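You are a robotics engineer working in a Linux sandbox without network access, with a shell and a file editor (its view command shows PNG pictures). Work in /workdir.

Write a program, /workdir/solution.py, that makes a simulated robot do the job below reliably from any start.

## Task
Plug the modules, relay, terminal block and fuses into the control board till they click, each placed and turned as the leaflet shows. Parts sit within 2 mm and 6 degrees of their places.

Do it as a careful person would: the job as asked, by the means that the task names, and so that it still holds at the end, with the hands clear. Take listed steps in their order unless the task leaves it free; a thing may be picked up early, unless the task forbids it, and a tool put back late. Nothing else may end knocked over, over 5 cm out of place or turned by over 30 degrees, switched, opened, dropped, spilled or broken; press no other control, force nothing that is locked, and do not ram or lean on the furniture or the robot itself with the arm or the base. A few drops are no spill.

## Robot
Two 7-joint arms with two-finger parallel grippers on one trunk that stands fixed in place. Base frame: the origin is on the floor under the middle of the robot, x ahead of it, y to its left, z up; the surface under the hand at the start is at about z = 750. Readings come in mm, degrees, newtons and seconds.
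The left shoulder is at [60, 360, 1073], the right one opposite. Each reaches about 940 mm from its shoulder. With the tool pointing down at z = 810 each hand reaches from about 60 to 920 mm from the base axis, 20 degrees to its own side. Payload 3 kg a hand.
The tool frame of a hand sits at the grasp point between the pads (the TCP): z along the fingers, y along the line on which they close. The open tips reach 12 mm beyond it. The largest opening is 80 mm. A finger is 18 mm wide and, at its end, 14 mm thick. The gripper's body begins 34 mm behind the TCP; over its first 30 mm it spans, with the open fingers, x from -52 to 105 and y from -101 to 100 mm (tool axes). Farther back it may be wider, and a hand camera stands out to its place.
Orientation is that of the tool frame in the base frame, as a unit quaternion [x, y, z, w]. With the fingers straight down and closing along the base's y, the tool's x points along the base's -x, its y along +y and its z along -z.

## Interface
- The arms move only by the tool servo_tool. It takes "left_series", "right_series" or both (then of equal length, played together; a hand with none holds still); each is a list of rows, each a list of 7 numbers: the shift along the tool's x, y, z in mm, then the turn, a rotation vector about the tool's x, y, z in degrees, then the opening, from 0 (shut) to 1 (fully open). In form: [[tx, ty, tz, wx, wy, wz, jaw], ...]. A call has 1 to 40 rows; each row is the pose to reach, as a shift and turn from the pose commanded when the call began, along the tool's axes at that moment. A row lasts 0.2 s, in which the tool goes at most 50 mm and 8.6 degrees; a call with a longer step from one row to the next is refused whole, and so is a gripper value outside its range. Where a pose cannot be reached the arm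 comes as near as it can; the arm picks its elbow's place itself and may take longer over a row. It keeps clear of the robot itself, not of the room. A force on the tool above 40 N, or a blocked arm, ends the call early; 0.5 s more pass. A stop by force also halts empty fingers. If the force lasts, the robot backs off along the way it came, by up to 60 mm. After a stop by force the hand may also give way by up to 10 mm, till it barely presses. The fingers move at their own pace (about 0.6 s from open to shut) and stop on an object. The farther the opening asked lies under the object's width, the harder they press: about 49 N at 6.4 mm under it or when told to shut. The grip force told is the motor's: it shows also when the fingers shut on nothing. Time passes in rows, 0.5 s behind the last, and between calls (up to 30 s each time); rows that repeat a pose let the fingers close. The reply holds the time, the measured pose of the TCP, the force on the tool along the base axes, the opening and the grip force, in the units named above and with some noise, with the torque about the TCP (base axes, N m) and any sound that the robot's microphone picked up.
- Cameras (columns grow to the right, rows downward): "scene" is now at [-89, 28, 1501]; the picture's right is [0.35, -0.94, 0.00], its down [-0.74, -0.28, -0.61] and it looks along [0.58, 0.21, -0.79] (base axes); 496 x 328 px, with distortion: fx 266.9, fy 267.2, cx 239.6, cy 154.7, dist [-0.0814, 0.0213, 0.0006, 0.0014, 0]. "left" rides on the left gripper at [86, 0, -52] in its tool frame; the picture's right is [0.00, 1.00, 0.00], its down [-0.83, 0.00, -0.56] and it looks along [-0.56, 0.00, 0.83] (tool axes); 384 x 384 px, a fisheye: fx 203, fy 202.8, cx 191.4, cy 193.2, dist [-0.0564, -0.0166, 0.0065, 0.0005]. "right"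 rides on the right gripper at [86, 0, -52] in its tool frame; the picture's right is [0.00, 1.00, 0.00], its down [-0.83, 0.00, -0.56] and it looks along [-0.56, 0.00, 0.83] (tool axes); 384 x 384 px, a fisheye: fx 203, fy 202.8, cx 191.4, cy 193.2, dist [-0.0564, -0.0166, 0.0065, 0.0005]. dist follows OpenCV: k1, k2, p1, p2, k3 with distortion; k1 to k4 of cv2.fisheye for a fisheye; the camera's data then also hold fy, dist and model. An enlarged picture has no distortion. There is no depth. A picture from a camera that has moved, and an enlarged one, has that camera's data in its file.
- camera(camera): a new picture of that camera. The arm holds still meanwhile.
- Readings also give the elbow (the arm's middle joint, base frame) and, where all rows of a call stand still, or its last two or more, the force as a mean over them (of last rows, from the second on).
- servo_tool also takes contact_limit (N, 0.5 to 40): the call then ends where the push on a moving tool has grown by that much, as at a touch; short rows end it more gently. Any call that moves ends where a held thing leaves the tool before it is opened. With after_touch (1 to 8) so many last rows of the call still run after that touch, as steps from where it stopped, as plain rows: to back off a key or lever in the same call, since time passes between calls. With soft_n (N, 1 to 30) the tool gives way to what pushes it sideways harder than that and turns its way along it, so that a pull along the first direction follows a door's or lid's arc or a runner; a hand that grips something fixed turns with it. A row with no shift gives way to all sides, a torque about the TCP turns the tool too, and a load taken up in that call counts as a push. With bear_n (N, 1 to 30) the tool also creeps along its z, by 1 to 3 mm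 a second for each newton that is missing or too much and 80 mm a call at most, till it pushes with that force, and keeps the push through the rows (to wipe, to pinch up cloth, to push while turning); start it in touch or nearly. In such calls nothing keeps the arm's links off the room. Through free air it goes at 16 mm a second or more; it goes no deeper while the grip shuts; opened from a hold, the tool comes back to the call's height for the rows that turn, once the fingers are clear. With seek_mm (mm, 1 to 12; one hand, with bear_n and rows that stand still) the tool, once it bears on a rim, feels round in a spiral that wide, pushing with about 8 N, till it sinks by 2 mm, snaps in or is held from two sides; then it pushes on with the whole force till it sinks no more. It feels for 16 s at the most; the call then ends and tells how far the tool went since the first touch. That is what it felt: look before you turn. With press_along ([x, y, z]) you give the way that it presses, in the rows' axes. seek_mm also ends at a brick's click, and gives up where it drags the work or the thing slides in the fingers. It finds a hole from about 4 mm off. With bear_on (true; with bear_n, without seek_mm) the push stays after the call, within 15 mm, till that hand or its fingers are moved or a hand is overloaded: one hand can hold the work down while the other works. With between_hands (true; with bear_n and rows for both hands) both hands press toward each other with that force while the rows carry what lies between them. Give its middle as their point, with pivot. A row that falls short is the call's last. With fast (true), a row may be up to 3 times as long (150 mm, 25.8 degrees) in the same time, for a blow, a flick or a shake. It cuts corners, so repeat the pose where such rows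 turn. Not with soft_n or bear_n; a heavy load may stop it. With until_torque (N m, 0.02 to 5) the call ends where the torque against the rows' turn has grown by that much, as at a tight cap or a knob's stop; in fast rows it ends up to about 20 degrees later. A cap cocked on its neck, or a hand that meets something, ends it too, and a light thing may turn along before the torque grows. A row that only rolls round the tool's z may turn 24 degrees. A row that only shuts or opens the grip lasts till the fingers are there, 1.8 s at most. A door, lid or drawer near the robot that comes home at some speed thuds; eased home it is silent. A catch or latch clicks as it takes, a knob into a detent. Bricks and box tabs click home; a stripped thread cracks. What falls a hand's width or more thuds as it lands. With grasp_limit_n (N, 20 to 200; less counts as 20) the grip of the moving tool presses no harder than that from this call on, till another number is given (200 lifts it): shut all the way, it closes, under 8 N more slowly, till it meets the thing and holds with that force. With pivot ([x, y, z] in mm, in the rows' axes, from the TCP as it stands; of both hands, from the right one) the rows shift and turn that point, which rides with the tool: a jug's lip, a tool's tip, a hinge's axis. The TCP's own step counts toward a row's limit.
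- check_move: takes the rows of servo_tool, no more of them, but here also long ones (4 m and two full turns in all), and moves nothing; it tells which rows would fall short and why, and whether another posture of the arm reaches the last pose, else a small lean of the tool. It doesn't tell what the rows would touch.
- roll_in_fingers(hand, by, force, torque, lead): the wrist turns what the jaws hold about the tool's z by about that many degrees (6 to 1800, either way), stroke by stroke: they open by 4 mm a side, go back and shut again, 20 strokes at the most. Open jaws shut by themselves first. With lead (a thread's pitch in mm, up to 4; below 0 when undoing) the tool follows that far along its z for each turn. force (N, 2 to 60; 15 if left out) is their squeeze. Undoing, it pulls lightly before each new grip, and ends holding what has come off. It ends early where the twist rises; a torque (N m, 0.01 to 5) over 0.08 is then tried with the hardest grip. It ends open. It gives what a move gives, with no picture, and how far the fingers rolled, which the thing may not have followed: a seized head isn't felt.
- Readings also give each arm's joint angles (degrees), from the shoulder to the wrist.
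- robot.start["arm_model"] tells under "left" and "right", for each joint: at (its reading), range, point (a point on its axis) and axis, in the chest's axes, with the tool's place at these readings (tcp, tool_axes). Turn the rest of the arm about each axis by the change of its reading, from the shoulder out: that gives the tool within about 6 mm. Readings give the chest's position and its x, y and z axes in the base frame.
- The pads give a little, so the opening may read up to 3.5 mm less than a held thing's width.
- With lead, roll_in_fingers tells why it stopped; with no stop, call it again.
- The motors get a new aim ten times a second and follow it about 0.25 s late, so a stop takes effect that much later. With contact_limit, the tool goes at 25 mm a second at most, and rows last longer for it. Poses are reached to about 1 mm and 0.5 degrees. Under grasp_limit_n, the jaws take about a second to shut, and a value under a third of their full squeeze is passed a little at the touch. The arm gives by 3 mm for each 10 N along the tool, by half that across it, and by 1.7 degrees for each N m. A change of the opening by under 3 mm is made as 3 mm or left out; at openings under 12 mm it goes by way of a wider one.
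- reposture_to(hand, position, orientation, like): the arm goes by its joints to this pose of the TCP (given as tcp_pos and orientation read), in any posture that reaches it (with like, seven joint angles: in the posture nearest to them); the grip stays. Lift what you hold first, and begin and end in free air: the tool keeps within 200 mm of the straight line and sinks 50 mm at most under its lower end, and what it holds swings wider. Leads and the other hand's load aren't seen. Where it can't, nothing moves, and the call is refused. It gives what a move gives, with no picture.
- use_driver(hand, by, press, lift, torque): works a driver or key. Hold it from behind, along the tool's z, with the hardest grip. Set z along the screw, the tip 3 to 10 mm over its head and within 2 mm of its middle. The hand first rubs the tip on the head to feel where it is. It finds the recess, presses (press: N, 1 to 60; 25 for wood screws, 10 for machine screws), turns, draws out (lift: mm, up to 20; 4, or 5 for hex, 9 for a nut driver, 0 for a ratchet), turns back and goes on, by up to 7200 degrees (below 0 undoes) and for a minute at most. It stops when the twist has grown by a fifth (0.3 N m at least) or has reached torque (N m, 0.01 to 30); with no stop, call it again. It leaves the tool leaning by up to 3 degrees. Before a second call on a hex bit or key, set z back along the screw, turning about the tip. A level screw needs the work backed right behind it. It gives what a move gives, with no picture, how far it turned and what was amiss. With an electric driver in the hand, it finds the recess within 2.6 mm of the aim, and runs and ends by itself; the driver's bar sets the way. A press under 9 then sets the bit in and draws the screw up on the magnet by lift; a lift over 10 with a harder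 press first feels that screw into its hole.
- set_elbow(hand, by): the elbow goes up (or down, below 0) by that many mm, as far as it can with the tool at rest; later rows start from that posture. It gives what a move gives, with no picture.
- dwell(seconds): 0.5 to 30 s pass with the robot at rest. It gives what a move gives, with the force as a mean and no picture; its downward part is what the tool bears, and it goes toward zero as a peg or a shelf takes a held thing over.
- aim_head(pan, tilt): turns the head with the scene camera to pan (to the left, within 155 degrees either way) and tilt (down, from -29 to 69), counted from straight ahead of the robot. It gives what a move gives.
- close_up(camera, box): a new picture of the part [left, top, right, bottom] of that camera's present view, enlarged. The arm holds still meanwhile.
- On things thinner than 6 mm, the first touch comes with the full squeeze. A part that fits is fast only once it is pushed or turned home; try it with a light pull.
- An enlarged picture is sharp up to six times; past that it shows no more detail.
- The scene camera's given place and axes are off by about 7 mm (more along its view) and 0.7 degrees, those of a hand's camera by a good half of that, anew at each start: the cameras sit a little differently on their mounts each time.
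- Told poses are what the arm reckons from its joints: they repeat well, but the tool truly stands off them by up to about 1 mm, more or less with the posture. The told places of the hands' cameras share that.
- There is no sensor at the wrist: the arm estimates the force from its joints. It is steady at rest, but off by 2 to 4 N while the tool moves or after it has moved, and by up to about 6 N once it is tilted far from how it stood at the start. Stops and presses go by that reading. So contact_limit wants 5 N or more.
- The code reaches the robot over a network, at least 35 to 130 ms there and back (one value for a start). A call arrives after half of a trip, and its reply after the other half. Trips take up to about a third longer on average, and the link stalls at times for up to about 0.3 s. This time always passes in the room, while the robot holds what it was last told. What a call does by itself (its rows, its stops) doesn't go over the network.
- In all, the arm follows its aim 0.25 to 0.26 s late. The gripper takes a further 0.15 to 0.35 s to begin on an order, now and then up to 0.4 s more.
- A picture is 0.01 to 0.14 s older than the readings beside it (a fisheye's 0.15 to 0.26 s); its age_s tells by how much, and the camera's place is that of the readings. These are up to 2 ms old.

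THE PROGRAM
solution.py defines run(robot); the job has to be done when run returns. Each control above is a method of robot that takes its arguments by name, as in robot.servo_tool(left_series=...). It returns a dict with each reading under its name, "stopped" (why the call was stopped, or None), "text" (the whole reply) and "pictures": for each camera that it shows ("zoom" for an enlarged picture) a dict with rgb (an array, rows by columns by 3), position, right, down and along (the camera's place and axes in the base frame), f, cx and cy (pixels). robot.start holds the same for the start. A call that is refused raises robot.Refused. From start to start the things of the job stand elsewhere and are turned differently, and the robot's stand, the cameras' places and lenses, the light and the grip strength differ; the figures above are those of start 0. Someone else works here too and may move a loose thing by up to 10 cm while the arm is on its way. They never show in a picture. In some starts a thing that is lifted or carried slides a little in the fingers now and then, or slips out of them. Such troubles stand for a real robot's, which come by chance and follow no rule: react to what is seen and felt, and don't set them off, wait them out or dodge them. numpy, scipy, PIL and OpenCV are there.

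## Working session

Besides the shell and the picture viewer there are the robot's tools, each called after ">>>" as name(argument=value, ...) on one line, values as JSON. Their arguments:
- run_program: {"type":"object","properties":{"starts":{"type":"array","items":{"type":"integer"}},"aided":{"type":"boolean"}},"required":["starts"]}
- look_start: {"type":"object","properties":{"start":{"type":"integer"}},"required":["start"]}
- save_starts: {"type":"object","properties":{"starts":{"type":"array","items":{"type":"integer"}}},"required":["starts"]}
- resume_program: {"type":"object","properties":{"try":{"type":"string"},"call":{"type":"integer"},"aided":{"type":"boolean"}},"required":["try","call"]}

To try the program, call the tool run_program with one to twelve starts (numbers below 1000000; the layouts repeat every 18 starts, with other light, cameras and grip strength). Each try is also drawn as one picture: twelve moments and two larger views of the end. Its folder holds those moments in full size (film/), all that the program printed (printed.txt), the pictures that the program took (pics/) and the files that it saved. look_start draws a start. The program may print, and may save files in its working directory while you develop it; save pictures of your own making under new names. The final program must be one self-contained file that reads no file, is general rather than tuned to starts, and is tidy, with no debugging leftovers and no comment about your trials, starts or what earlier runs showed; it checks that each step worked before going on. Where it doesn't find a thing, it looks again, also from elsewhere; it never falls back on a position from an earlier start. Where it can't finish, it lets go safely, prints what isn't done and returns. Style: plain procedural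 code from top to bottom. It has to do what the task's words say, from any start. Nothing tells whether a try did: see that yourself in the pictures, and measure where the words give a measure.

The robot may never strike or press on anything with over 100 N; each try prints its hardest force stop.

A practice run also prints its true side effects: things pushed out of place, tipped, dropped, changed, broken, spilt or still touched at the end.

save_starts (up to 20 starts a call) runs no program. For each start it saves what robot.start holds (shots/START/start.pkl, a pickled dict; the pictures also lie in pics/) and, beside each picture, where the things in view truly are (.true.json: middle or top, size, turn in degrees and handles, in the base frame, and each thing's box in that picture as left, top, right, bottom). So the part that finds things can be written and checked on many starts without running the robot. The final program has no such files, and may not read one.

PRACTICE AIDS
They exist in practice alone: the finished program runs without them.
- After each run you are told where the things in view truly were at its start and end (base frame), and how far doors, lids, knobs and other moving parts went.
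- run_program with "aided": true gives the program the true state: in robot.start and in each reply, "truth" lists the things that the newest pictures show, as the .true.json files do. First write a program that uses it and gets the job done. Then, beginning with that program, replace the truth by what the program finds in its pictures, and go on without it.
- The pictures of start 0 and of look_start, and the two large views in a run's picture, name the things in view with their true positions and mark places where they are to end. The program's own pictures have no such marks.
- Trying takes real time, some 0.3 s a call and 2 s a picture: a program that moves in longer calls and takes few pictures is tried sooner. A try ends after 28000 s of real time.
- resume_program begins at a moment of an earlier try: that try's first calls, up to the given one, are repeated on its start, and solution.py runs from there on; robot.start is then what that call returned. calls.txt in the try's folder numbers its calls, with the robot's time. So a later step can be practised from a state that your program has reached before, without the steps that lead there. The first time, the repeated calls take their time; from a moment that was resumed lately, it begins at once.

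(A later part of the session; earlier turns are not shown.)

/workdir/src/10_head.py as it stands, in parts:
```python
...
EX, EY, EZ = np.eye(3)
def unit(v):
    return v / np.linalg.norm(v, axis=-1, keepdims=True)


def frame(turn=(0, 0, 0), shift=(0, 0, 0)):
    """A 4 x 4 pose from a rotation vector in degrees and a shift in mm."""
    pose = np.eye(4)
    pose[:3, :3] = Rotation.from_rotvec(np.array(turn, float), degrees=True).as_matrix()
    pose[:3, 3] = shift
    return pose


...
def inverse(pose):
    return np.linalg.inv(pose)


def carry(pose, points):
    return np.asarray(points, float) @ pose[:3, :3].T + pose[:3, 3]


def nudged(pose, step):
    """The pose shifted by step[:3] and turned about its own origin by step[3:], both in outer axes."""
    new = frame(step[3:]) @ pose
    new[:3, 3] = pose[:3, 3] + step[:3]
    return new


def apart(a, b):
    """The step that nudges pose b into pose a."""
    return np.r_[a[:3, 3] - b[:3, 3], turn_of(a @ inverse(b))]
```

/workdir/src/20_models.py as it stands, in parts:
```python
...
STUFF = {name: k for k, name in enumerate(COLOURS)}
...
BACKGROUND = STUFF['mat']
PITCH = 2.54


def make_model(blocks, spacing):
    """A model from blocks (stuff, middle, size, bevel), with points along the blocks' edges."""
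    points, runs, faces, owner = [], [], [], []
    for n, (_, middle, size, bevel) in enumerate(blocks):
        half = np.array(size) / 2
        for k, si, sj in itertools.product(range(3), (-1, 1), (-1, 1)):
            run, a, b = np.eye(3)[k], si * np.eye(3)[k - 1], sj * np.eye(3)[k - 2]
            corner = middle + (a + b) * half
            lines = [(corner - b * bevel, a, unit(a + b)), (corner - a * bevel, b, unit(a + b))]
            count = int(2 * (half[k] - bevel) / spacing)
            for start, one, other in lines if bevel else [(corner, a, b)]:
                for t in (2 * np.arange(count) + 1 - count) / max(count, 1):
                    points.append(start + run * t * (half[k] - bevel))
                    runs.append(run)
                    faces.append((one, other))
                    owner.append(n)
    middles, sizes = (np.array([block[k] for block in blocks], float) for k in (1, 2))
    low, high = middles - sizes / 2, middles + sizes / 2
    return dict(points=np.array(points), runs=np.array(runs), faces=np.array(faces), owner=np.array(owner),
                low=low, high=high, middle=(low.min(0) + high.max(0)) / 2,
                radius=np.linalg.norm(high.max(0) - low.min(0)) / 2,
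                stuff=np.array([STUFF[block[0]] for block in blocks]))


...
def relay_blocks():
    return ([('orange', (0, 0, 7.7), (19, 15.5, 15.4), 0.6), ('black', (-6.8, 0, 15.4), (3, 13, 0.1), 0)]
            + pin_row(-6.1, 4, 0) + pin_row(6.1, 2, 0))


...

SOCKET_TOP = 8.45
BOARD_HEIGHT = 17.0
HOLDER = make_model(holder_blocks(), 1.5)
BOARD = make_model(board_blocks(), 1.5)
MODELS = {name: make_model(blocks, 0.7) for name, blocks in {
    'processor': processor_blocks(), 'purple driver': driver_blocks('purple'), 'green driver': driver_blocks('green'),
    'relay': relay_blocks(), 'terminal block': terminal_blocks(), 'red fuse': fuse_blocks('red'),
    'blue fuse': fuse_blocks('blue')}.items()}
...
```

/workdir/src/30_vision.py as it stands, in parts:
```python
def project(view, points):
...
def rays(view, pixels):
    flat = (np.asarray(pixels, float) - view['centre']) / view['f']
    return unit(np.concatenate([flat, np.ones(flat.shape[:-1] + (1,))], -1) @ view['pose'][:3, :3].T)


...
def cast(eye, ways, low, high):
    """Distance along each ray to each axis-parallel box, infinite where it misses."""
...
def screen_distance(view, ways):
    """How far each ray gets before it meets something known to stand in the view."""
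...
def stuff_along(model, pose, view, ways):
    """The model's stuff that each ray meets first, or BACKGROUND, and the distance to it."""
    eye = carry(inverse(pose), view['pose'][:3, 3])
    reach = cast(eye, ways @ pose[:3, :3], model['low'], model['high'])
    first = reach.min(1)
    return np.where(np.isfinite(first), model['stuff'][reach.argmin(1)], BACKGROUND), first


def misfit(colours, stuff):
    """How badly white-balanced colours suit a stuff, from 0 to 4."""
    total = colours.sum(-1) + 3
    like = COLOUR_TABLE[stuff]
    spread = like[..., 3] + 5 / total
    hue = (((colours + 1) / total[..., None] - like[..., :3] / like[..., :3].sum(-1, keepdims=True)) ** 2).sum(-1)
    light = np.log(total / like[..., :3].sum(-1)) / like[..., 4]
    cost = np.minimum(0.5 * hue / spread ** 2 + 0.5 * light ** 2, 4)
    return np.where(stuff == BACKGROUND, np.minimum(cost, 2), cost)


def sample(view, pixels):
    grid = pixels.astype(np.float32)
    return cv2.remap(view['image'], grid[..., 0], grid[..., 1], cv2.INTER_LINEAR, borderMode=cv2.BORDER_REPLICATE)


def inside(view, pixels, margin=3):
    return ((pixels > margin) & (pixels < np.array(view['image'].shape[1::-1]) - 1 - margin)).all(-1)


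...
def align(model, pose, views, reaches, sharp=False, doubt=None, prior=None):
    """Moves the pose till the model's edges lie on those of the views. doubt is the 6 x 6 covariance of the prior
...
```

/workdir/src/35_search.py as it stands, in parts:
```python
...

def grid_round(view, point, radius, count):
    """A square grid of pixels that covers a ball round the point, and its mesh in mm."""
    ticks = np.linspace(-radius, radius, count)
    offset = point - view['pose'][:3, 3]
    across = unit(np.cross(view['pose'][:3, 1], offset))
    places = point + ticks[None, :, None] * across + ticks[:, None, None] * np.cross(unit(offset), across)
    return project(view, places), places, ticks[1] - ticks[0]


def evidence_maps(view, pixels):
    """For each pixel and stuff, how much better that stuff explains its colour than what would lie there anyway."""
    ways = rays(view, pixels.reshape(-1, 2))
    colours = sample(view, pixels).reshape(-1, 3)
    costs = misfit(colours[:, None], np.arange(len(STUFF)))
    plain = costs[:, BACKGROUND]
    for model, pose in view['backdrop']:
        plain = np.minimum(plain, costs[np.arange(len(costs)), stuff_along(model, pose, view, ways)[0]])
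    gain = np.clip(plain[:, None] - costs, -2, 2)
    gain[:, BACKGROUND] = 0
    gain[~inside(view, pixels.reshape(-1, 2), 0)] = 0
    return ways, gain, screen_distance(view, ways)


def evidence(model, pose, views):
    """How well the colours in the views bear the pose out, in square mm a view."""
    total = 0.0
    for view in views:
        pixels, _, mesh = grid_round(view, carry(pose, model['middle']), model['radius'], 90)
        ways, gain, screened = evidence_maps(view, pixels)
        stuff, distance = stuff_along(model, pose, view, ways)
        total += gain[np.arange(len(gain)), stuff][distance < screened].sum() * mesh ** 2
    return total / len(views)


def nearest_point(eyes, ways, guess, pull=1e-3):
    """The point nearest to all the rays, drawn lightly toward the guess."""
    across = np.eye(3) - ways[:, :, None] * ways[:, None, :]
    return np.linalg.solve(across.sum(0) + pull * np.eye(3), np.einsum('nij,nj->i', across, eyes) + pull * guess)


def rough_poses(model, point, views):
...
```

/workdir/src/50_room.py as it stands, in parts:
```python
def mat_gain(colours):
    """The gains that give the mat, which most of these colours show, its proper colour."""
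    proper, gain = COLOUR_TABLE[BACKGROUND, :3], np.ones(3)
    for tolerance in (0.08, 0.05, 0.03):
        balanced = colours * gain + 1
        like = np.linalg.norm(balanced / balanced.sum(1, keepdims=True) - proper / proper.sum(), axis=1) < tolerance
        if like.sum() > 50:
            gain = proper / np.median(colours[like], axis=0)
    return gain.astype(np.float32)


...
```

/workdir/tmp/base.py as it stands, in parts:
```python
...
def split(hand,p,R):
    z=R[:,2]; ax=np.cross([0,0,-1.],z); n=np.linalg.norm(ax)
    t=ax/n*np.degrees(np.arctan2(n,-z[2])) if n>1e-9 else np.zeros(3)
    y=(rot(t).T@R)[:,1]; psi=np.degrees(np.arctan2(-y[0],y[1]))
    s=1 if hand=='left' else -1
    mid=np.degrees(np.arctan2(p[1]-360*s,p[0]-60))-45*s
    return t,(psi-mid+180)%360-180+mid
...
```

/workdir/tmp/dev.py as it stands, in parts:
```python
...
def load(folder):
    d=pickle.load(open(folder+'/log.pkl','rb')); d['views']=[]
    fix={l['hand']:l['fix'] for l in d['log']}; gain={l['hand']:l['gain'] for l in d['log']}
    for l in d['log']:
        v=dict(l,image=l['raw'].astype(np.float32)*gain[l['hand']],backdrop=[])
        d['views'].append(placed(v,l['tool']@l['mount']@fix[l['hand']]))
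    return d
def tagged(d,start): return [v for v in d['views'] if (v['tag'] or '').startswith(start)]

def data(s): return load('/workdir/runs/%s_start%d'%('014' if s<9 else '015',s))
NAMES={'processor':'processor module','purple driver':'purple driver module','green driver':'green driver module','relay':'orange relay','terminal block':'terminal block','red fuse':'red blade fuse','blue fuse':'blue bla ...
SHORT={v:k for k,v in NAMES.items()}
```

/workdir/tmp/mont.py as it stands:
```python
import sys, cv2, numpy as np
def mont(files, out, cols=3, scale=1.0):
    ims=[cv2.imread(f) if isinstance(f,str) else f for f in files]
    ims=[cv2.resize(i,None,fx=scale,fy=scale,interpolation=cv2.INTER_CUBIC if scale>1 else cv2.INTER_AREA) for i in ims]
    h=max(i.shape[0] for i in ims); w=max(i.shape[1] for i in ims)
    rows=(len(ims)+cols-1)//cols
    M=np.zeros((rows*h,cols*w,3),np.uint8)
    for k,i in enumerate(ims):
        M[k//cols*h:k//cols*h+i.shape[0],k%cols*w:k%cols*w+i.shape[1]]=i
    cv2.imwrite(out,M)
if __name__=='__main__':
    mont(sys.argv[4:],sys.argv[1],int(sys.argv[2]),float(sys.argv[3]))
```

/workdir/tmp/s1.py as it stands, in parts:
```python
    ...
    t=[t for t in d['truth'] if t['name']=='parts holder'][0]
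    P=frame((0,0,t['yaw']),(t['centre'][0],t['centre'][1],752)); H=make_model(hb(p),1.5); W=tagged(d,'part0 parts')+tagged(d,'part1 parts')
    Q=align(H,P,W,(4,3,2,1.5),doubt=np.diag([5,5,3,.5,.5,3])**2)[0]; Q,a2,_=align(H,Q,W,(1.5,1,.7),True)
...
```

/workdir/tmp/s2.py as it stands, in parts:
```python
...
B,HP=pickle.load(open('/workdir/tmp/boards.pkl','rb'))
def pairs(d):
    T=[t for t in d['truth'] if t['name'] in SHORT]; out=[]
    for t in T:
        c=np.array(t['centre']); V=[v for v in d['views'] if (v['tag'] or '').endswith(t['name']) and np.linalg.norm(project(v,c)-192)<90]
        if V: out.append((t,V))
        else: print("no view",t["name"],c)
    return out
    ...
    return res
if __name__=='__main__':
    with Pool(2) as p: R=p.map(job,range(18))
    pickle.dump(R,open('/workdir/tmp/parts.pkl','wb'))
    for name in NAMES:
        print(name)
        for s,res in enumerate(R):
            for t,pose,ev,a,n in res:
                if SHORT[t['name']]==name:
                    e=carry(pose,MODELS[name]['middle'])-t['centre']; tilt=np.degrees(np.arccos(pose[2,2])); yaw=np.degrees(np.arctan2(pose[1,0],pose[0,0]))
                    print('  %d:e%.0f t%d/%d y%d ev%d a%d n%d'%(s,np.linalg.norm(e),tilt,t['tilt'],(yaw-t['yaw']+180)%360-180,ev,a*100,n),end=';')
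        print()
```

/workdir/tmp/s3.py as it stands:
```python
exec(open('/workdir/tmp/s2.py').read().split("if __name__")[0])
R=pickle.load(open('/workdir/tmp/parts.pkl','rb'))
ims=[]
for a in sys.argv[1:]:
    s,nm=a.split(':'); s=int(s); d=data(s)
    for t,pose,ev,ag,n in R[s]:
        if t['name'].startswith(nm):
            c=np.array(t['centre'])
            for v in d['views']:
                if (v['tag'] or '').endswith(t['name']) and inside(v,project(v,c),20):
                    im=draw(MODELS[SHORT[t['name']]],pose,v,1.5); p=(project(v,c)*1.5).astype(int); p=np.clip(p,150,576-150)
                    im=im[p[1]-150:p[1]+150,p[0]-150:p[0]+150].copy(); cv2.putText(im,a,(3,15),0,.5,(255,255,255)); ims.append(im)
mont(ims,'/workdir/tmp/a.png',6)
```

View /workdir/tmp/a.png

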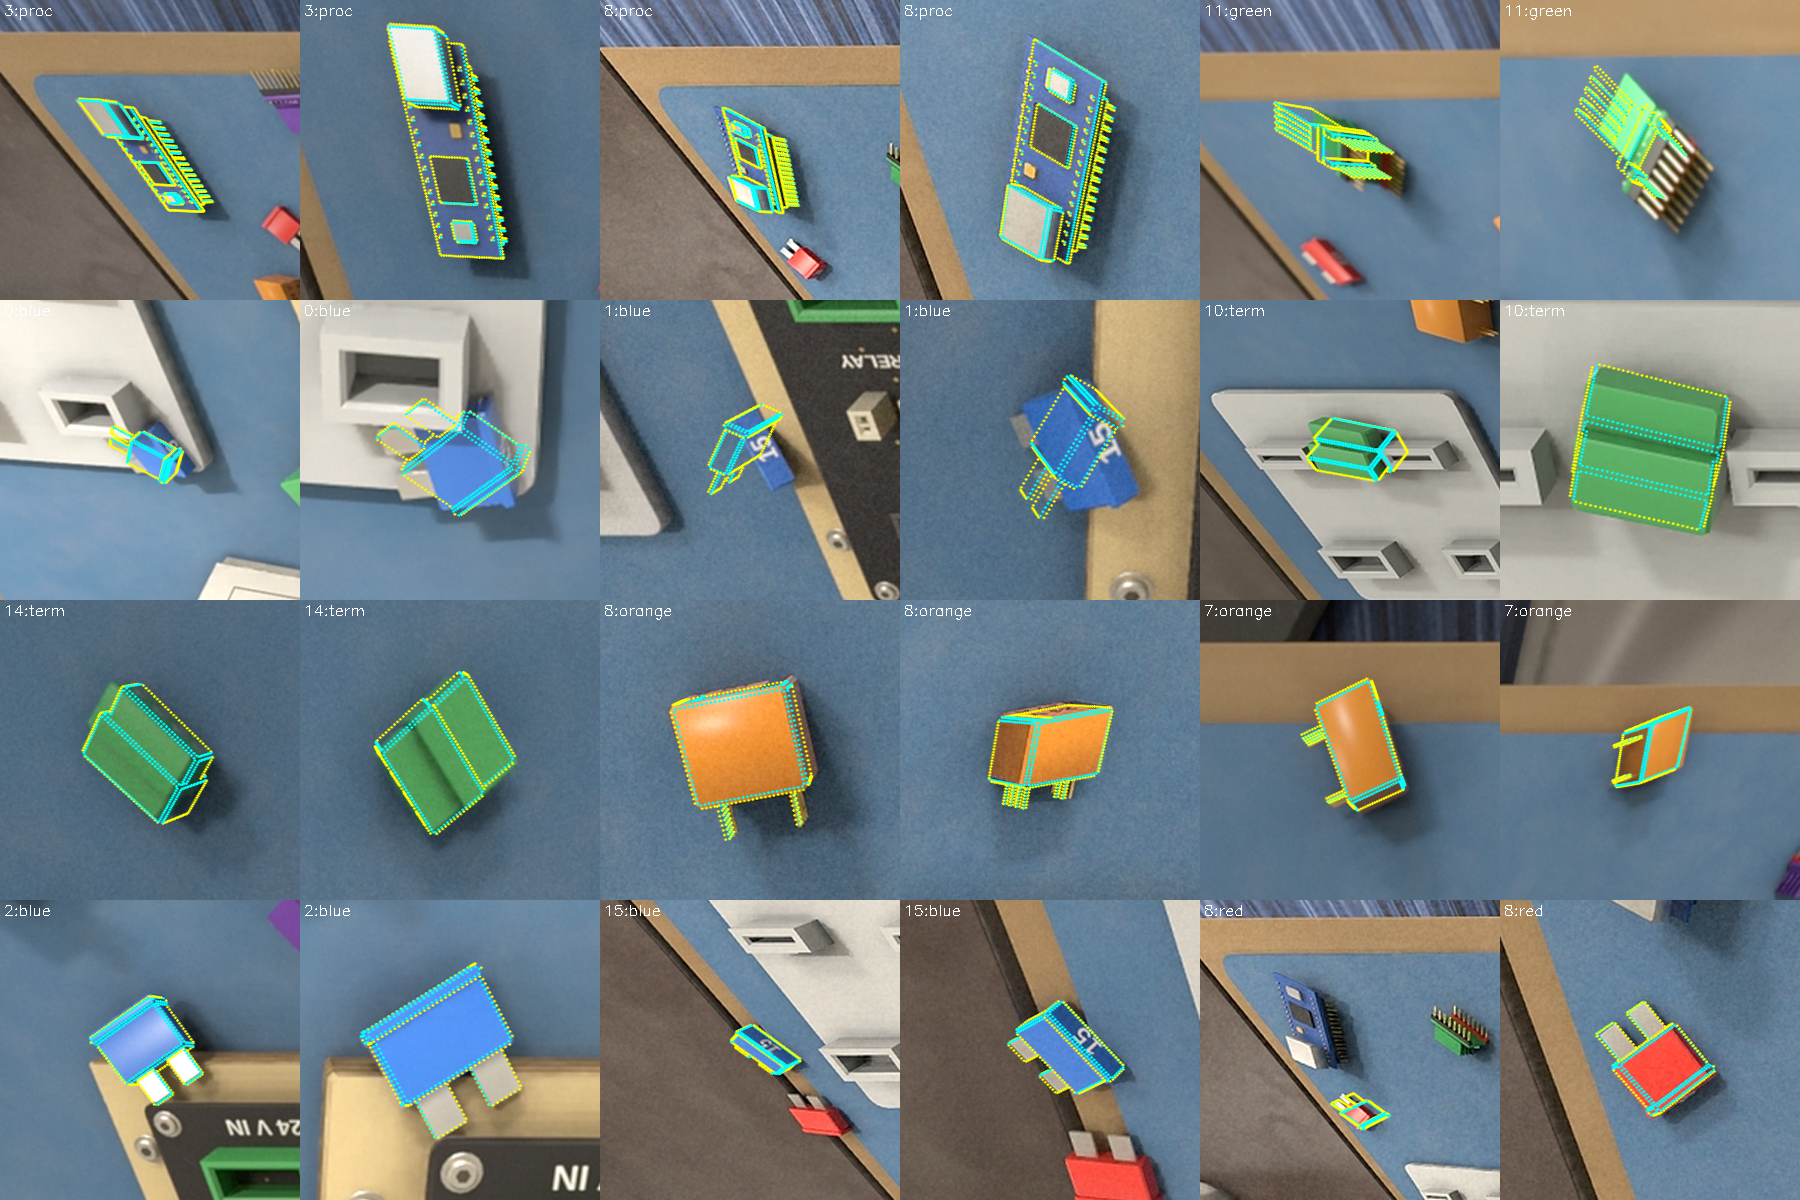

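```bash
cd /workdir && sed -i 's/np.linalg.norm(project(v,c)-192)<90\]/inside(v,project(v,c),25) and screen_distance(v,unit(c-v["pose"][:3,3])[None])[0]>1e3]/' tmp/s2.py && cat > tmp/s4.py <<'E'
exec(open('/workdir/tmp/s2.py').read().split("if __name__")[0])
R=pickle.load(open('/workdir/tmp/parts.pkl','rb'))
C={k:[] for k in STUFF}; C['holder']=[]; C['pcb']=[]; C['base']=[]; C['greensock']=[]; C['redsock']=[]; C['blacksock']=[]
names=list(STUFF); rng=np.random.default_rng(0)
def take(M,pose,v,n=150):
    px,_,_=grid_round(v,carry(pose,M['middle']),M['radius']*1.1,n); w=rays(v,px.reshape(-1,2))
    st,dist=stuff_along(M,pose,v,w); st=np.where((np.minimum(dist,1e4)<screen_distance(v,w))&inside(v,px.reshape(-1,2)),st,99).reshape(n,n); col=sample(v,px)
    return {names[k]:col[cv2.erode((st==k).astype(np.uint8),np.ones((5,5)))>0] for k in set(st.flat)-{99}}
def add(k,c):
    if len(c)>10: C[k].append(c[rng.choice(len(c),min(len(c),150))])
for s in range(18):
    d=data(s)
    for (t,V) in pairs(d):
        r=[r for r in R[s] if r[0]['centre']==t['centre']]
        if not r: continue
        t,pose,ev,a,n=r[0]; M=MODELS[SHORT[t['name']]]
        if a<.55: continue
        for v in V:
            p,ag,_=align(M,pose,[v],(1.5,1,.8,.6),True)
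            if ag>.7:
                for k,c in take(M,p,v).items():
                    if k!='mat' or t['centre'][2]<761: add(k,c)
    for v in tagged(d,'board'):
        p=align(BOARD,B[s],[v],(1.5,1,.7),True)[0]
        for k,c in take(BOARD,p,v,300).items():
            if k!='mat': add(dict(black='pcb',wood='base',green='greensock',red='redsock').get(k,k),c)
    for v in tagged(d,'part1 parts'): add('holder',take(HOLDER,HP[s],v)['steel'])
C={k:np.concatenate(c) for k,c in C.items() if c}
pickle.dump(C,open('/workdir/tmp/cols.pkl','wb'))
ims=[]
for k,c in C.items():
    im=np.zeros((260,520,3),np.uint8)+30; t=c.sum(1)+3; ch=(c+1)/t[:,None]
    for (r,g,b),tt,cc in zip(ch,t,c):
        cv2.circle(im,(int(130+(r-b)*170),int(130-(g-(r+b)/2)*200)),1,np.clip(cc[::-1]*1.3,0,255).tolist(),-1)
        cv2.circle(im,(int(270+np.linalg.norm([r-1/3,g-1/3,b-1/3])*450),int(255-tt/3)),1,np.clip(cc[::-1]*1.3,0,255).tolist(),-1)
    cv2.drawMarker(im,(130,130),(255,255,255),0,6); cv2.putText(im,k,(3,15),0,.6,(255,255,255)); ims.append(im)
    print(k,len(c),np.median(c,0),np.percentile(t,[3,25,50,75,97]).round())
mont(ims,'/workdir/tmp/a.png',4,.9)
E
python3 tmp/s4.py
```

```text
mat 34950 [ 65.48  88.68 107.96] [123. 223. 266. 301. 375.]
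black 20654 [43.15 39.34 35.6 ] [ 64. 105. 121. 140. 178.]
steel 13381 [150.08 141.05 126.1 ] [201. 356. 420. 472. 688.]
cream 5400 [185.72 172.32 140.04] [192. 379. 501. 563. 671.]
gold 1863 [144.09 114.83  53.78] [194. 281. 316. 372. 488.]
red 14017 [117.53  28.61  25.63] [ 75. 137. 173. 274. 390.]
orange 4350 [206.39 117.59  39.72] [127. 266. 368. 426. 558.]
green 7950 [ 48.34 129.34  63.48] [ 70. 187. 247. 296. 362.]
purple 12900 [ 82.67  45.56 112.87] [ 72. 187. 245. 292. 372.]
blue 4350 [ 51.44  96.66 179.11] [135. 289. 329. 367. 504.]
navy 2850 [ 52.02  79.52 133.89] [140. 245. 271. 290. 361.]
holder 2700 [181.71 176.96 164.19] [294. 471. 525. 575. 678.]
pcb 5400 [36.56 33.63 30.8 ] [ 51.  88. 104. 124. 322.]
base 5400 [168.62 141.37  94.27] [178. 353. 407. 457. 559.]
greensock 5400 [29.65 75.45 31.82] [ 15.  70. 139. 249. 353.]
redsock 5400 [137.45  32.58  24.62] [ 68. 141. 200. 240. 304.]
```

View /workdir/tmp/a.png

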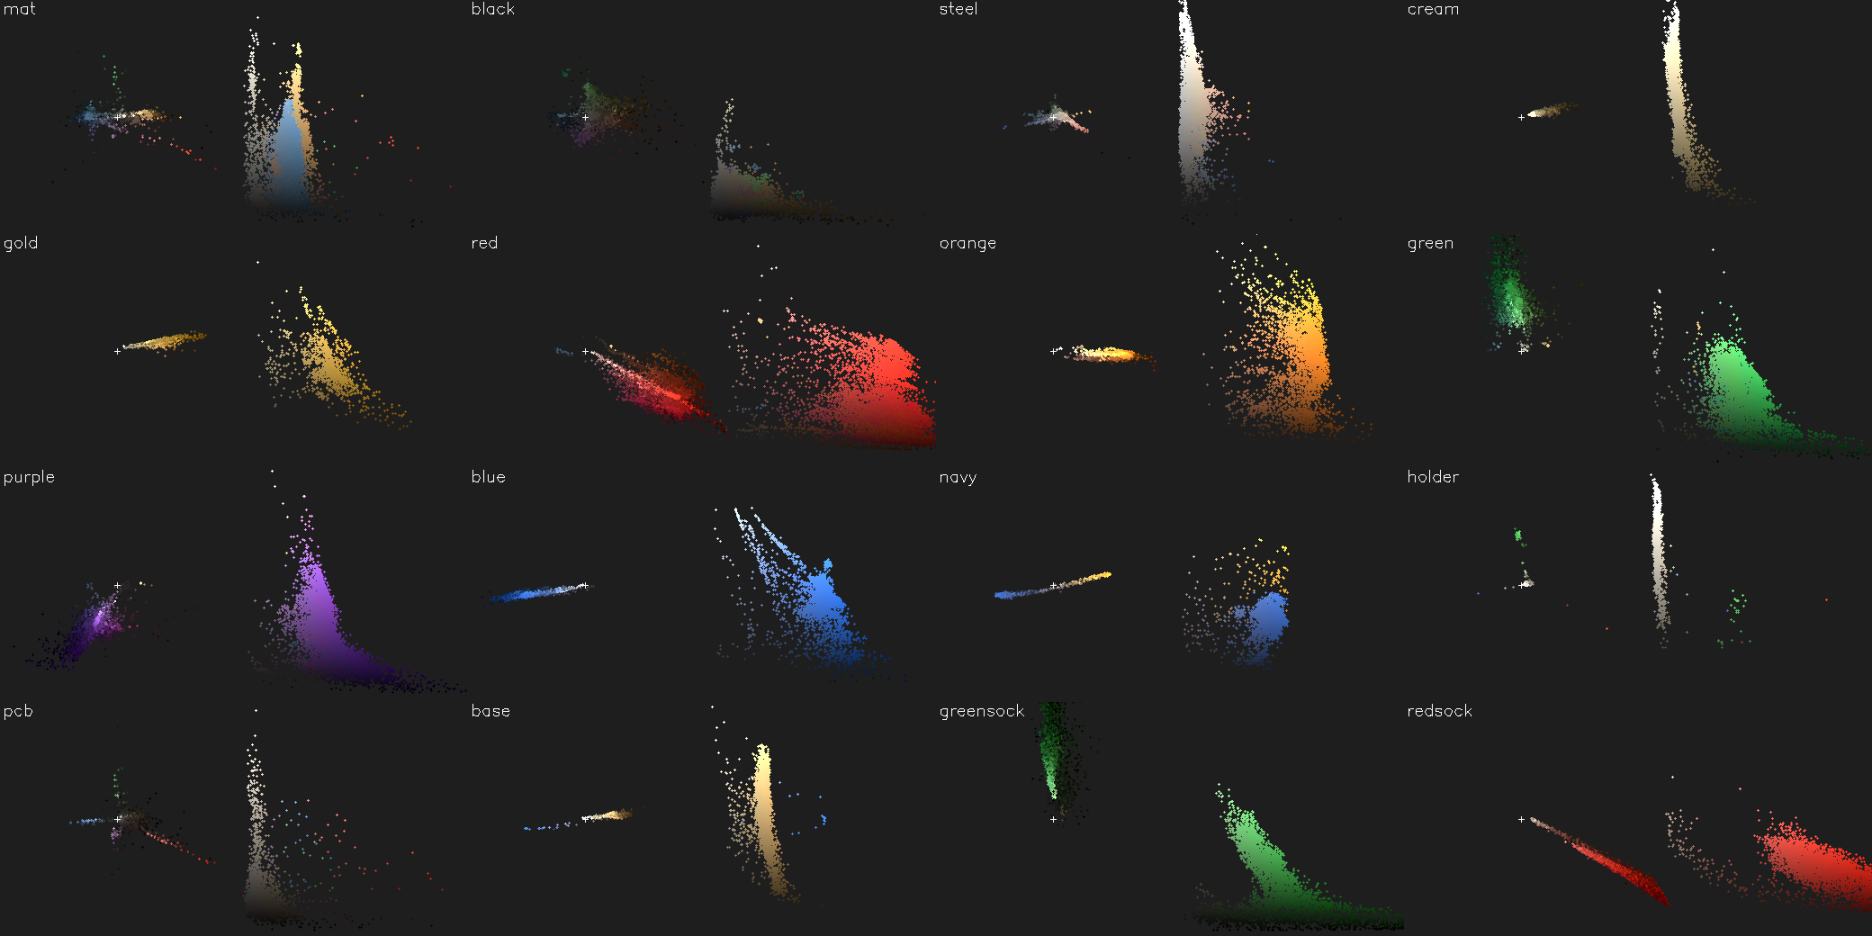

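```bash
cd /workdir && ls runs/007_start8/pics runs/00[3-6]*/pics | tr '\n' ' ' | cut -c1-2500; python3 - <<'P'
exec(open('tmp/dev.py').read())
C=pickle.load(open('tmp/cols.pkl','rb'))
W=np.array([.345,.336,.319])
for k,c in C.items():
    t=c.sum(1)+3; ch=(c+1)/t[:,None]-W; ok=t>110
    m=np.median(ch[ok],0); d=unit(m); al=ch@d; ac=np.linalg.norm(ch-al[:,None]*d,axis=1)
    print(k.ljust(10),np.median(c[ok],0).round(),'sat',np.percentile(al[ok],[5,16,50,84,95]).round(3).tolist(),'across',np.percentile(ac[ok],[50,68,90]).round(3).tolist())
P
```

```text
runs/003_start0/pics: 000_left.json 000_left.png 000_right.json 000_right.png 000_scene.json 000_scene.png 001_zoom.json 001_zoom.png 002_zoom.json 002_zoom.png 003_zoom.json 003_zoom.png 004_zoom.json 004_zoom.png  runs/004_start0/pics: 000_left.json 000_left.png 000_right.json 000_right.png 000_scene.json 000_scene.png 004_left.json 004_left.png 005_zoom.json 005_zoom.png 006_zoom.json 006_zoom.png 007_zoom.json 007_zoom.png 008_zoom.json 008_zoom.png 009_zoom.json 009_zoom.png 010_scene.json 010_scene.png  runs/005_start0/pics: 000_left.json 000_left.png 000_right.json 000_right.png 000_scene.json 000_scene.png 004_left.json 004_left.png 009_zoom.json 009_zoom.png 014_zoom.json 014_zoom.png 019_zoom.json 019_zoom.png 023_zoom.json 023_zoom.png 028_zoom.json 028_zoom.png 034_zoom.json 034_zoom.png 039_zoom.json 039_zoom.png 044_zoom.json 044_zoom.png 048_zoom.json 048_zoom.png 054_zoom.json 054_zoom.png 059_zoom.json 059_zoom.png 064_zoom.json 064_zoom.png 068_zoom.json 068_zoom.png 074_zoom.json 074_zoom.png 079_zoom.json 079_zoom.png 084_zoom.json 084_zoom.png 088_zoom.json 088_zoom.png 094_zoom.json 094_zoom.png 099_zoom.json 099_zoom.png 104_zoom.json 104_zoom.png 108_zoom.json 108_zoom.png 114_zoom.json 114_zoom.png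 119_zoom.json 119_zoom.png 124_zoom.json 124_zoom.png 128_zoom.json 128_zoom.png  runs/006_start12/pics: 000_left.json 000_left.png 000_right.json 000_right.png 000_scene.json 000_scene.png 006_zoom.json 006_zoom.png 008_zoom.json 008_zoom.png 010_zoom.json 010_zoom.png 013_zoom.json 013_zoom.png 016_zoom.json 016_zoom.png 018_zoom.json 018_zoom.png 021_zoom.json 021_zoom.png 024_zoom.json 024_zoom.png 025_zoom.json 025_zoom.png 033_zoom.json 033_zoom.png 038_zoom.json 038_zoom.png 042_zoom.json 042_zoom.png 047_zoom.json 047_zoom.png 052_zoom.json 052_zoom.png 059_zoom.json 059_zoom.png 064_zoom.json 064_zoom.png  runs/007_start8/pics: 000_left.json 000_left.png 000_right.json 000_right.png 000_scene.json 000_scene.png 006_zoom.json 006_zoom.png 009_zoom.json 009_zoom.png 013_zoom.json 013_zoom.png 016_zoom.json 016_zoom.png 020_zoom.json 020_zoom.png 023_zoom.json 023_zoom.png 027_zoom.json 027_zoom.png 030_zoom.json 030_zoom.png 035_zoom.json 035_zoom.png 038_zoom.json 038_zoom.png 042_zoom.json 042_zoom.png 045_zoom.json 045_zoom.png 049_zoom.json 049_zoom.png 052_zoom.json 052_zoom.png 056_zoom.json 056_zoom.png 059_zoom.json 059_zoom.png 063_zoom.json 063_zoom.png 066_zoom.json 066_zoom.png 070_zoom.json 070_zoom.png 073_zoom.json 
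mat        [ 66.  89. 109.] sat [-0.039, 0.123, 0.136, 0.147, 0.153] across [0.002, 0.004, 0.008]
black      [48. 43. 40.] sat [-0.011, 0.006, 0.021, 0.038, 0.06] across [0.006, 0.01, 0.035]
steel      [150. 141. 126.] sat [-0.021, 0.0, 0.02, 0.03, 0.039] across [0.002, 0.004, 0.009]
cream      [186. 172. 140.] sat [0.038, 0.043, 0.051, 0.063, 0.088] across [0.002, 0.002, 0.004]
gold       [144. 115.  54.] sat [0.081, 0.147, 0.19, 0.229, 0.27] across [0.005, 0.007, 0.011]
red        [124.  32.  28.] sat [0.272, 0.351, 0.427, 0.46, 0.483] across [0.013, 0.027, 0.053]
orange     [207. 118.  40.] sat [0.168, 0.234, 0.299, 0.322, 0.335] across [0.006, 0.009, 0.019]
green      [ 52. 135.  66.] sat [0.167, 0.197, 0.226, 0.277, 0.293] across [0.014, 0.019, 0.03]
purple     [ 85.  47. 116.] sat [0.169, 0.193, 0.211, 0.223, 0.254] across [0.006, 0.009, 0.025]
blue       [ 52.  97. 180.] sat [0.161, 0.263, 0.297, 0.318, 0.341] across [0.004, 0.005, 0.009]
navy       [ 52.  80. 134.] sat [-0.028, 0.209, 0.24, 0.262, 0.27] across [0.003, 0.004, 0.007]
holder     [182. 177. 164.] sat [0.001, 0.003, 0.006, 0.011, 0.018] across [0.001, 0.002, 0.005]
pcb        [45. 42. 39.] sat [-0.005, 0.006, 0.016, 0.031, 0.048] across [0.005, 0.008, 0.016]
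base       [169. 141.  94.] sat [0.097, 0.106, 0.113, 0.121, 0.134] across [0.002, 0.003, 0.007]
greensock  [ 55. 117.  59.] sat [0.146, 0.166, 0.206, 0.255, 0.288] across [0.005, 0.007, 0.014]
redsock    [144.  36.  28.] sat [0.297, 0.343, 0.42, 0.519, 0.578] across [0.003, 0.005, 0.011]
```

```bash
cd /workdir && ls runs/007_start8/pics/*zoom.png | tail -8 | xargs python3 tmp/mont.py tmp/a.png 4 1.2
```

```text
(no output)
```

View /workdir/tmp/a.png

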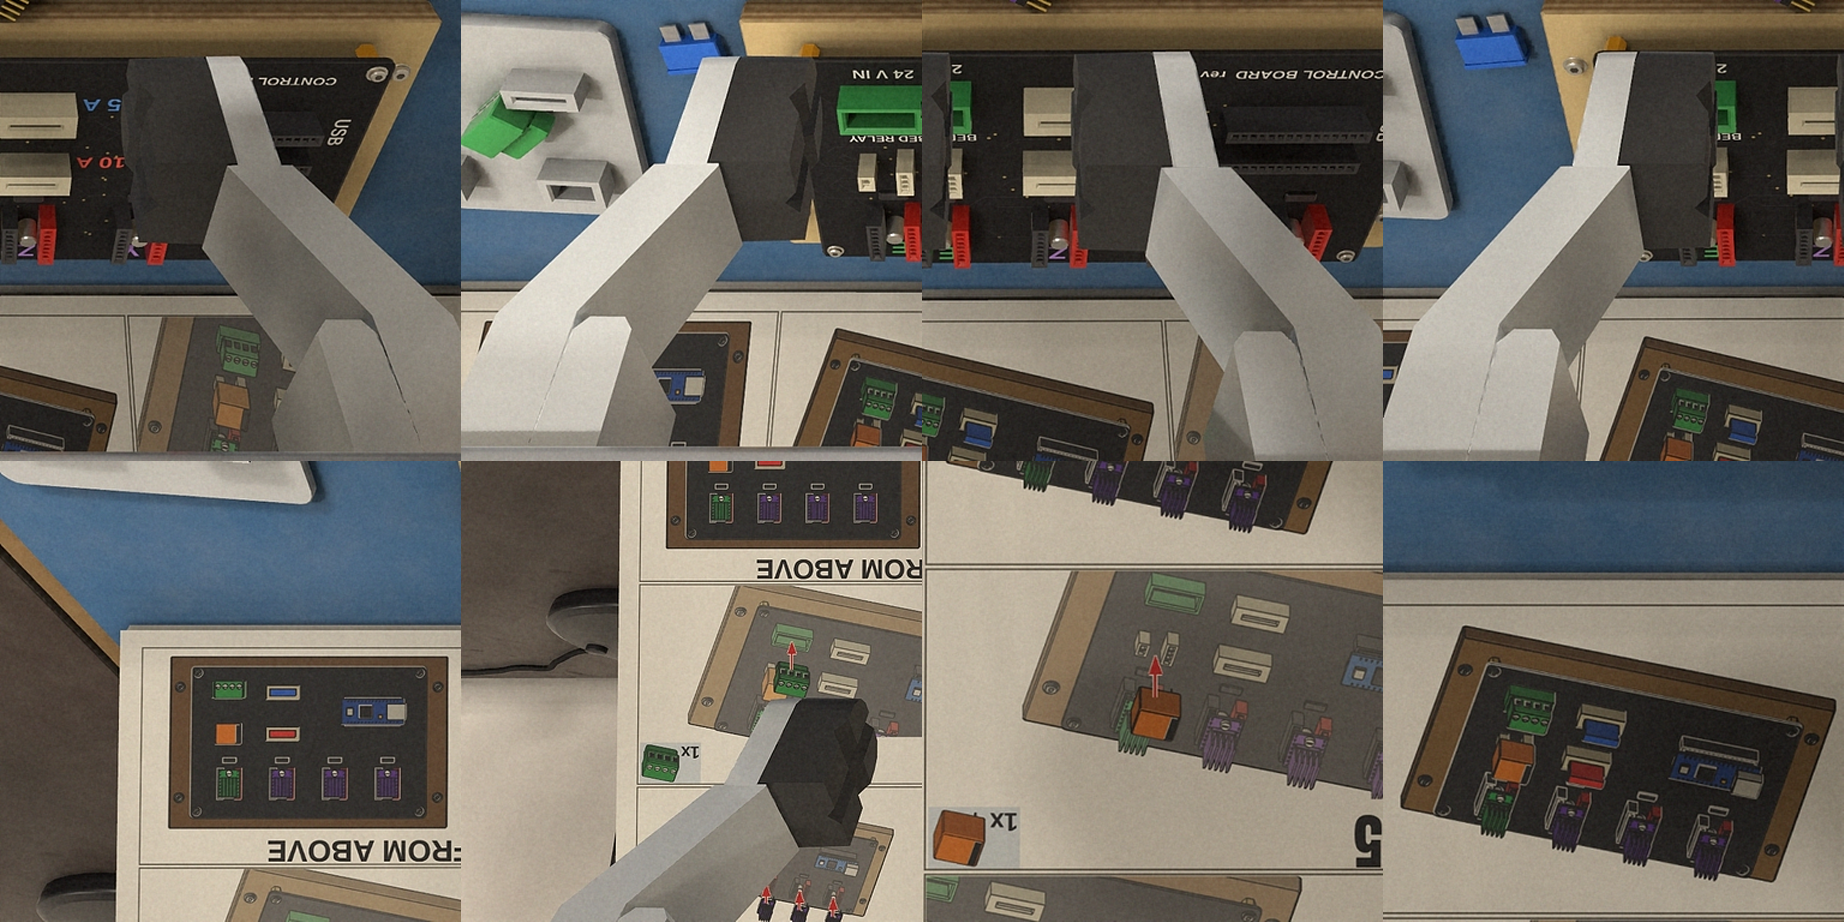

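```bash
cd /workdir && python3 - <<'P'
s=open('src/20_models.py').read()
s='''# Each stuff's red, green and blue when the mat is in balance, and how far its hue, saturation and log brightness stray.
COLOURS = {
    'mat': (66, 89, 109, 0.010, 0.025, 0.60), 'black': (44, 41, 38, 0.020, 0.030, 0.45),
    'steel': (165, 158, 145, 0.015, 0.025, 0.45), 'cream': (186, 172, 140, 0.012, 0.022, 0.45),
    'wood': (169, 138, 90, 0.015, 0.030, 0.50), 'gold': (155, 124, 62, 0.015, 0.070, 0.55),
    'red': (150, 42, 36, 0.040, 0.130, 0.60), 'orange': (195, 112, 44, 0.016, 0.060, 0.60),
    'green': (50, 128, 62, 0.030, 0.080, 0.65), 'purple': (85, 47, 116, 0.025, 0.065, 0.70),
    'blue': (52, 93, 170, 0.012, 0.070, 0.55), 'navy': (55, 80, 130, 0.012, 0.065, 0.50),
}
STUFF = {name: k for k, name in enumerate(COLOURS)}
BACKGROUND = STUFF['mat']
'''+s[s.index('PITCH = 2.54'):]
s=s.replace('''def make_model(blocks, spacing):''','''def misfit_table():
    """For every colour, in steps of 4, how badly it suits each stuff, from 0 to 4."""
    colours = np.stack(np.meshgrid(*[np.arange(3, 257, 4.0)] * 3, indexing='ij'), -1)
    total, white, costs = colours.sum(-1), np.array([0.345, 0.336, 0.319]), []
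    for name, (*like, hue, saturation, light) in COLOURS.items():
        tint = np.array(like) / sum(like) - white
        off = colours / total[..., None] - white - tint
        along = off @ unit(tint)
        cost = ((off ** 2).sum(-1) - along ** 2) / (hue + 2 / total) ** 2 + along ** 2 / (saturation + 3 / total) ** 2
        costs.append(np.minimum(0.5 * cost + 0.5 * (np.log(total / sum(like)) / light) ** 2, 2.5 if name == 'mat' else 4))
    return np.stack(costs, -1).astype(np.float32)


def make_model(blocks, spacing):''')
s=s.replace("SOCKET_TOP = 8.45\n","MISFITS = misfit_table()\nSOCKET_TOP = 8.45\n")
s=s.replace('''    return ([('orange', (0, 0, 7.7), (19, 15.5, 15.4), 0.6), (''','''    return ([('orange', (0, 0, 7.7), (19, 15.5, 15.4), 0.6), (''')
open('src/20_models.py','w').write(s)
s=open('src/30_vision.py').read()
old=s[s.index('def misfit'):s.index('def sample')]
s=s.replace(old,'''def misfit(colours, stuff):
    index = np.clip(colours / 4, 0, 63).astype(int)
    return MISFITS[index[..., 0], index[..., 1], index[..., 2], stuff]


''')
open('src/30_vision.py','w').write(s)
s=open('src/50_room.py').read()
s=s.replace("COLOUR_TABLE[BACKGROUND, :3]","np.array(COLOURS['mat'][:3])")
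open('src/50_room.py','w').write(s)
s=open('src/35_search.py').read()
s='''def grid_round(view, point, radius, count):
    """A square grid of places that faces the camera and covers a ball round the point, and its mesh in mm."""
    ticks = np.linspace(-radius, radius, count)
    offset = point - view['pose'][:3, 3]
    across = unit(np.cross(view['pose'][:3, 1], offset))
    return point + ticks[None, :, None] * across + ticks[:, None, None] * np.cross(unit(offset), across), ticks[1] - ticks[0]


def patch_of(view, places, mesh):
    """What the view shows toward a grid of places: for each ray how much better each stuff explains its colour than
    what would lie there anyway."""
    pixels = project(view, places)
    ways = unit(places - view['pose'][:3, 3]).reshape(-1, 3)
    colours, seen = sample(view, pixels).reshape(-1, 3), inside(view, pixels, 0).ravel()
    costs = misfit(colours, slice(None))
    plain = np.minimum(costs[:, BACKGROUND], costs[:, STUFF['wood']] + 1)
    for model, pose in view['backdrop']:
        plain = np.minimum(plain, costs[np.arange(len(costs)), stuff_along(model, pose, view, ways)[0]])
    gain = np.clip(plain[:, None] - costs, -2, 2) * seen[:, None]
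    gain[:, BACKGROUND] = 0
    return dict(view=view, places=places, mesh=mesh, ways=ways, gain=gain, light=np.log(colours.sum(1) + 30),
                screened=np.where(seen, screen_distance(view, ways), 0))


def evidence(model, pose, patches):
    """How well colours and even faces bear the pose out: summed in square mm a view, and as a mean from -2 to 2."""
    total, area = 0.0, 1e-9
    for patch in patches:
        eye, ways = carry(inverse(pose), patch['view']['pose'][:3, 3]), patch['ways'] @ pose[:3, :3]
        reach = cast(eye, ways, model['low'], model['high'])
        hit = np.nonzero(reach.min(1) < patch['screened'])[0]
        block = reach[hit].argmin(1)
        within = eye + ways[hit] * reach[hit, block][:, None] - model['low'][block]
        face = 3 * block + np.minimum(within, (model['high'] - model['low'])[block] - within).argmin(1)
        light = patch['light'][hit]
        uneven = np.abs(light - (np.bincount(face, light) / np.maximum(np.bincount(face), 1))[face])
        total += (patch['gain'][hit, model['stuff'][block]] - UNEVEN * np.minimum(uneven, 0.25)).sum() * patch['mesh'] ** 2
        area += len(hit) * patch['mesh'] ** 2
    return total / len(patches), total / area


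def nearest_point(eyes, ways, guess, pull):
    """The point nearest to all the rays, drawn lightly toward the guess."""
    across = np.eye(3) - ways[:, :, None] * ways[:, None, :]
    return np.linalg.solve(across.sum(0) + pull * np.eye(3), np.einsum('nij,nj->i', across, eyes) + pull * guess)


def slid(model, turn, point, patches):
    """The model in that turn, slid from the point to where the coarse patches show it best, and its score."""
    pose = nudged(turn, np.r_[point - carry(turn, model['middle']), 0, 0, 0])
    score, eyes, ways = 0.0, [], []
    for patch in patches:
        places, count = patch['places'], len(patch['places'])
        drawn = stuff_along(model, pose, patch['view'], patch['ways'])[0].reshape(count, count)
        gain = np.pad(patch['gain'].reshape(count, count, -1), ((7, 7), (7, 7), (0, 0)))
        match = sum(cv2.matchTemplate(gain[..., k].copy(), (drawn == k).astype(np.float32), cv2.TM_CCORR)
                    for k in set(model['stuff']))
        row, column = np.array(np.unravel_index(match.argmax(), match.shape)) - 7
        eyes.append(patch['view']['pose'][:3, 3])
        ways.append(point + row * (places[1, 0] - places[0, 0]) + column * (places[0, 1] - places[0, 0]) - eyes[-1])
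        score += match.max() * patch['mesh'] ** 2
    return score, nudged(pose, np.r_[nearest_point(np.array(eyes), unit(np.array(ways)), point, 0.01) - point, 0, 0, 0])


def distinct(scored, count, degrees):
    """The best few of the scored poses that differ from one another in their turn."""
    kept = []
    for _, pose in sorted(scored, key=lambda item: -item[0]):
        if len(kept) < count and all(np.linalg.norm(apart(pose, other)[3:]) > degrees for other in kept):
            kept.append(pose)
    return kept


def rough_poses(model, point, views):
    """The likeliest ways in which the part may lie or lean near the point."""
    patches = [patch_of(view, *grid_round(view, point, model['radius'] + 4, 44)) for view in views]
    for patch in patches:
        patch['gain'][patch['screened'] < np.linalg.norm(point - patch['view']['pose'][:3, 3])] = 0
    sides = [(0, 0, 0), (180, 0, 0), (90, 0, 0), (-90, 0, 0), (0, 90, 0), (0, -90, 0)]
    lying = [slid(model, frame((0, 0, heading)) @ frame(side), point, patches)
             for side in sides for heading in range(0, 360, 15)]
    leaning = [slid(model, frame(lean) @ pose, point, patches) for pose in distinct(lying, 16, 25)
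               for lean in ((30, 0, 0), (-30, 0, 0), (0, 30, 0), (0, -30, 0))]
    return distinct(lying, 7, 35) + distinct(leaning, 3, 35)


def twins(model, pose):
    """The pose turned by half turns about the part's own axes, which leave its outline much the same."""
    middle = frame(shift=(model['middle'] * EZ))
    return [pose @ middle @ frame(180 * axis) @ inverse(middle) for axis in (EX, EY)] + [pose @ frame((0, 0, 180))]


def settled(model, pose, views, reaches=(3, 2.5, 2, 1.5, 1.2, 1)):
    return align(model, align(model, pose, views, reaches)[0], views, (0.8, 0.6, 0.4), sharp=True)[0]


def best_pose(model, point, views, known=()):
    """The pose near the point that suits the views best, with its summed and its mean evidence."""
    patches = [patch_of(view, *grid_round(view, point, model['radius'] + 10, 150)) for view in views]
    poses = [settled(model, pose, views) for pose in [*known, *rough_poses(model, point, views)]]
    best = max(poses, key=lambda pose: evidence(model, pose, patches))
    best = max([best] + [settled(model, twin, views) for twin in twins(model, best)[:2]],
               key=lambda pose: evidence(model, pose, patches))
    best = max([best, twins(model, best)[2]], key=lambda pose: evidence(model, pose, patches))
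    return best, *evidence(model, best, patches)
'''
open('src/35_search.py','w').write('UNEVEN = 3.0\n\n\n'+s)
s=open('tmp/s2.py').read()
s=s[:s.index("    for name in NAMES:")]+'''    for name in NAMES:
        print(name,end=' '); Q=[]
        for s,res in enumerate(R):
            for t,pose,ev,a,n in res:
                if SHORT[t['name']]==name:
                    e=np.linalg.norm(carry(pose,MODELS[name]['middle'])-t['centre']); tilt=np.degrees(np.arccos(pose[2,2])); yaw=(np.degrees(np.arctan2(pose[1,0],pose[0,0]))-t['yaw']+180)%360-180
                    if 'fuse' in name: yaw=(yaw+90)%180-90
                    if 'driver' in name and abs(yaw)<25: yaw=0
                    Q.append((ev,a))
                    if e>4 or abs(tilt-t['tilt'])>5 or abs(yaw)>5 or a<.3: print('  %d:e%.0f t%d/%d y%d ev%d a%d n%d'%(s,e,tilt,t['tilt'],yaw,ev,a*100,n),end=';')
        print('\\n    n',len(Q),np.percentile(Q,[0,10,50,100],axis=0).T.tolist().__repr__()[:0],np.percentile(Q,[0,10,50,100],axis=0).T.ravel())
'''
open('tmp/s2.py','w').write(s)
P
time python3 tmp/s2.py
```

```text
processor   10:e1 t5/0 y-1 ev622 a81 n2;
    n 18  [ 485.03  553.56  740.22 1058.24    0.6     0.7     0.91    1.3 ]
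purple driver   1:e5 t99/100 y0 ev371 a91 n2;  1:e4 t92/100 y0 ev127 a34 n3;  1:e17 t95/100 y-178 ev15 a6 n2;  4:e1 t99/100 y0 ev61 a15 n3;  6:e4 t103/100 y0 ev358 a84 n2;  12:e5 t98/100 y0 ev155 a36 n3;  12:e5 t79/100 y175 ev204 a50 n2;  12:e4 t98/100 y0 ev154 a35 n3;  15:e3 t94/100 y0 ev191 a47 n2;  17:e5 t90/100 y64 ev264 a67 n3;  17:e4 t99/100 y0 ev427 a107 n4;  17:e2 t94/100 y0 ev231 a60 n2;
    n 54  [ 15.01 157.72 353.97 461.02   0.06   0.38   0.89   1.16]
green driver   4:e2 t99/100 y0 ev23 a5 n2;  6:e10 t137/100 y94 ev200 a54 n2;  11:e3 t98/100 y0 ev-19 a-4 n2;  12:e4 t97/100 y49 ev15 a3 n2;  17:e4 t96/100 y0 ev353 a92 n2;
    n 18  [-19.51  21.17 238.39 414.86  -0.05   0.05   0.59   1.06]
relay   1:e4 t90/90 y5 ev344 a83 n2;
    n 18  [135.97 254.17 426.49 554.64   0.33   0.65   0.89   1.4 ]
terminal block   8:e1 t107/90 y90 ev430 a97 n2;  10:e1 t89/90 y-89 ev573 a119 n2;  12:e2 t83/90 y0 ev610 a125 n2;  13:e1 t84/90 y0 ev552 a110 n2;  14:e2 t80/90 y0 ev635 a129 n2;
    n 18  [430.12 537.05 613.99 693.53   0.98   1.11   1.26   1.4 ]
red fuse   11:e4 t86/87 y0 ev323 a122 n2;
    n 18  [289.29 322.   411.31 515.61   1.04   1.22   1.43   1.68]
blue fuse   17:e3 t81/87 y1 ev392 a144 n2;
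    n 18  [151.19 222.5  391.16 512.7    0.56   1.04   1.43   1.67]
real	2m19.812s
user	4m32.375s
sys	0m0.316s
```

```bash
cd /workdir && python3 tmp/s3.py 4:green 6:green 11:green 12:green 8:term 10:term 14:term 1:purp
```

```text
(no output)
```

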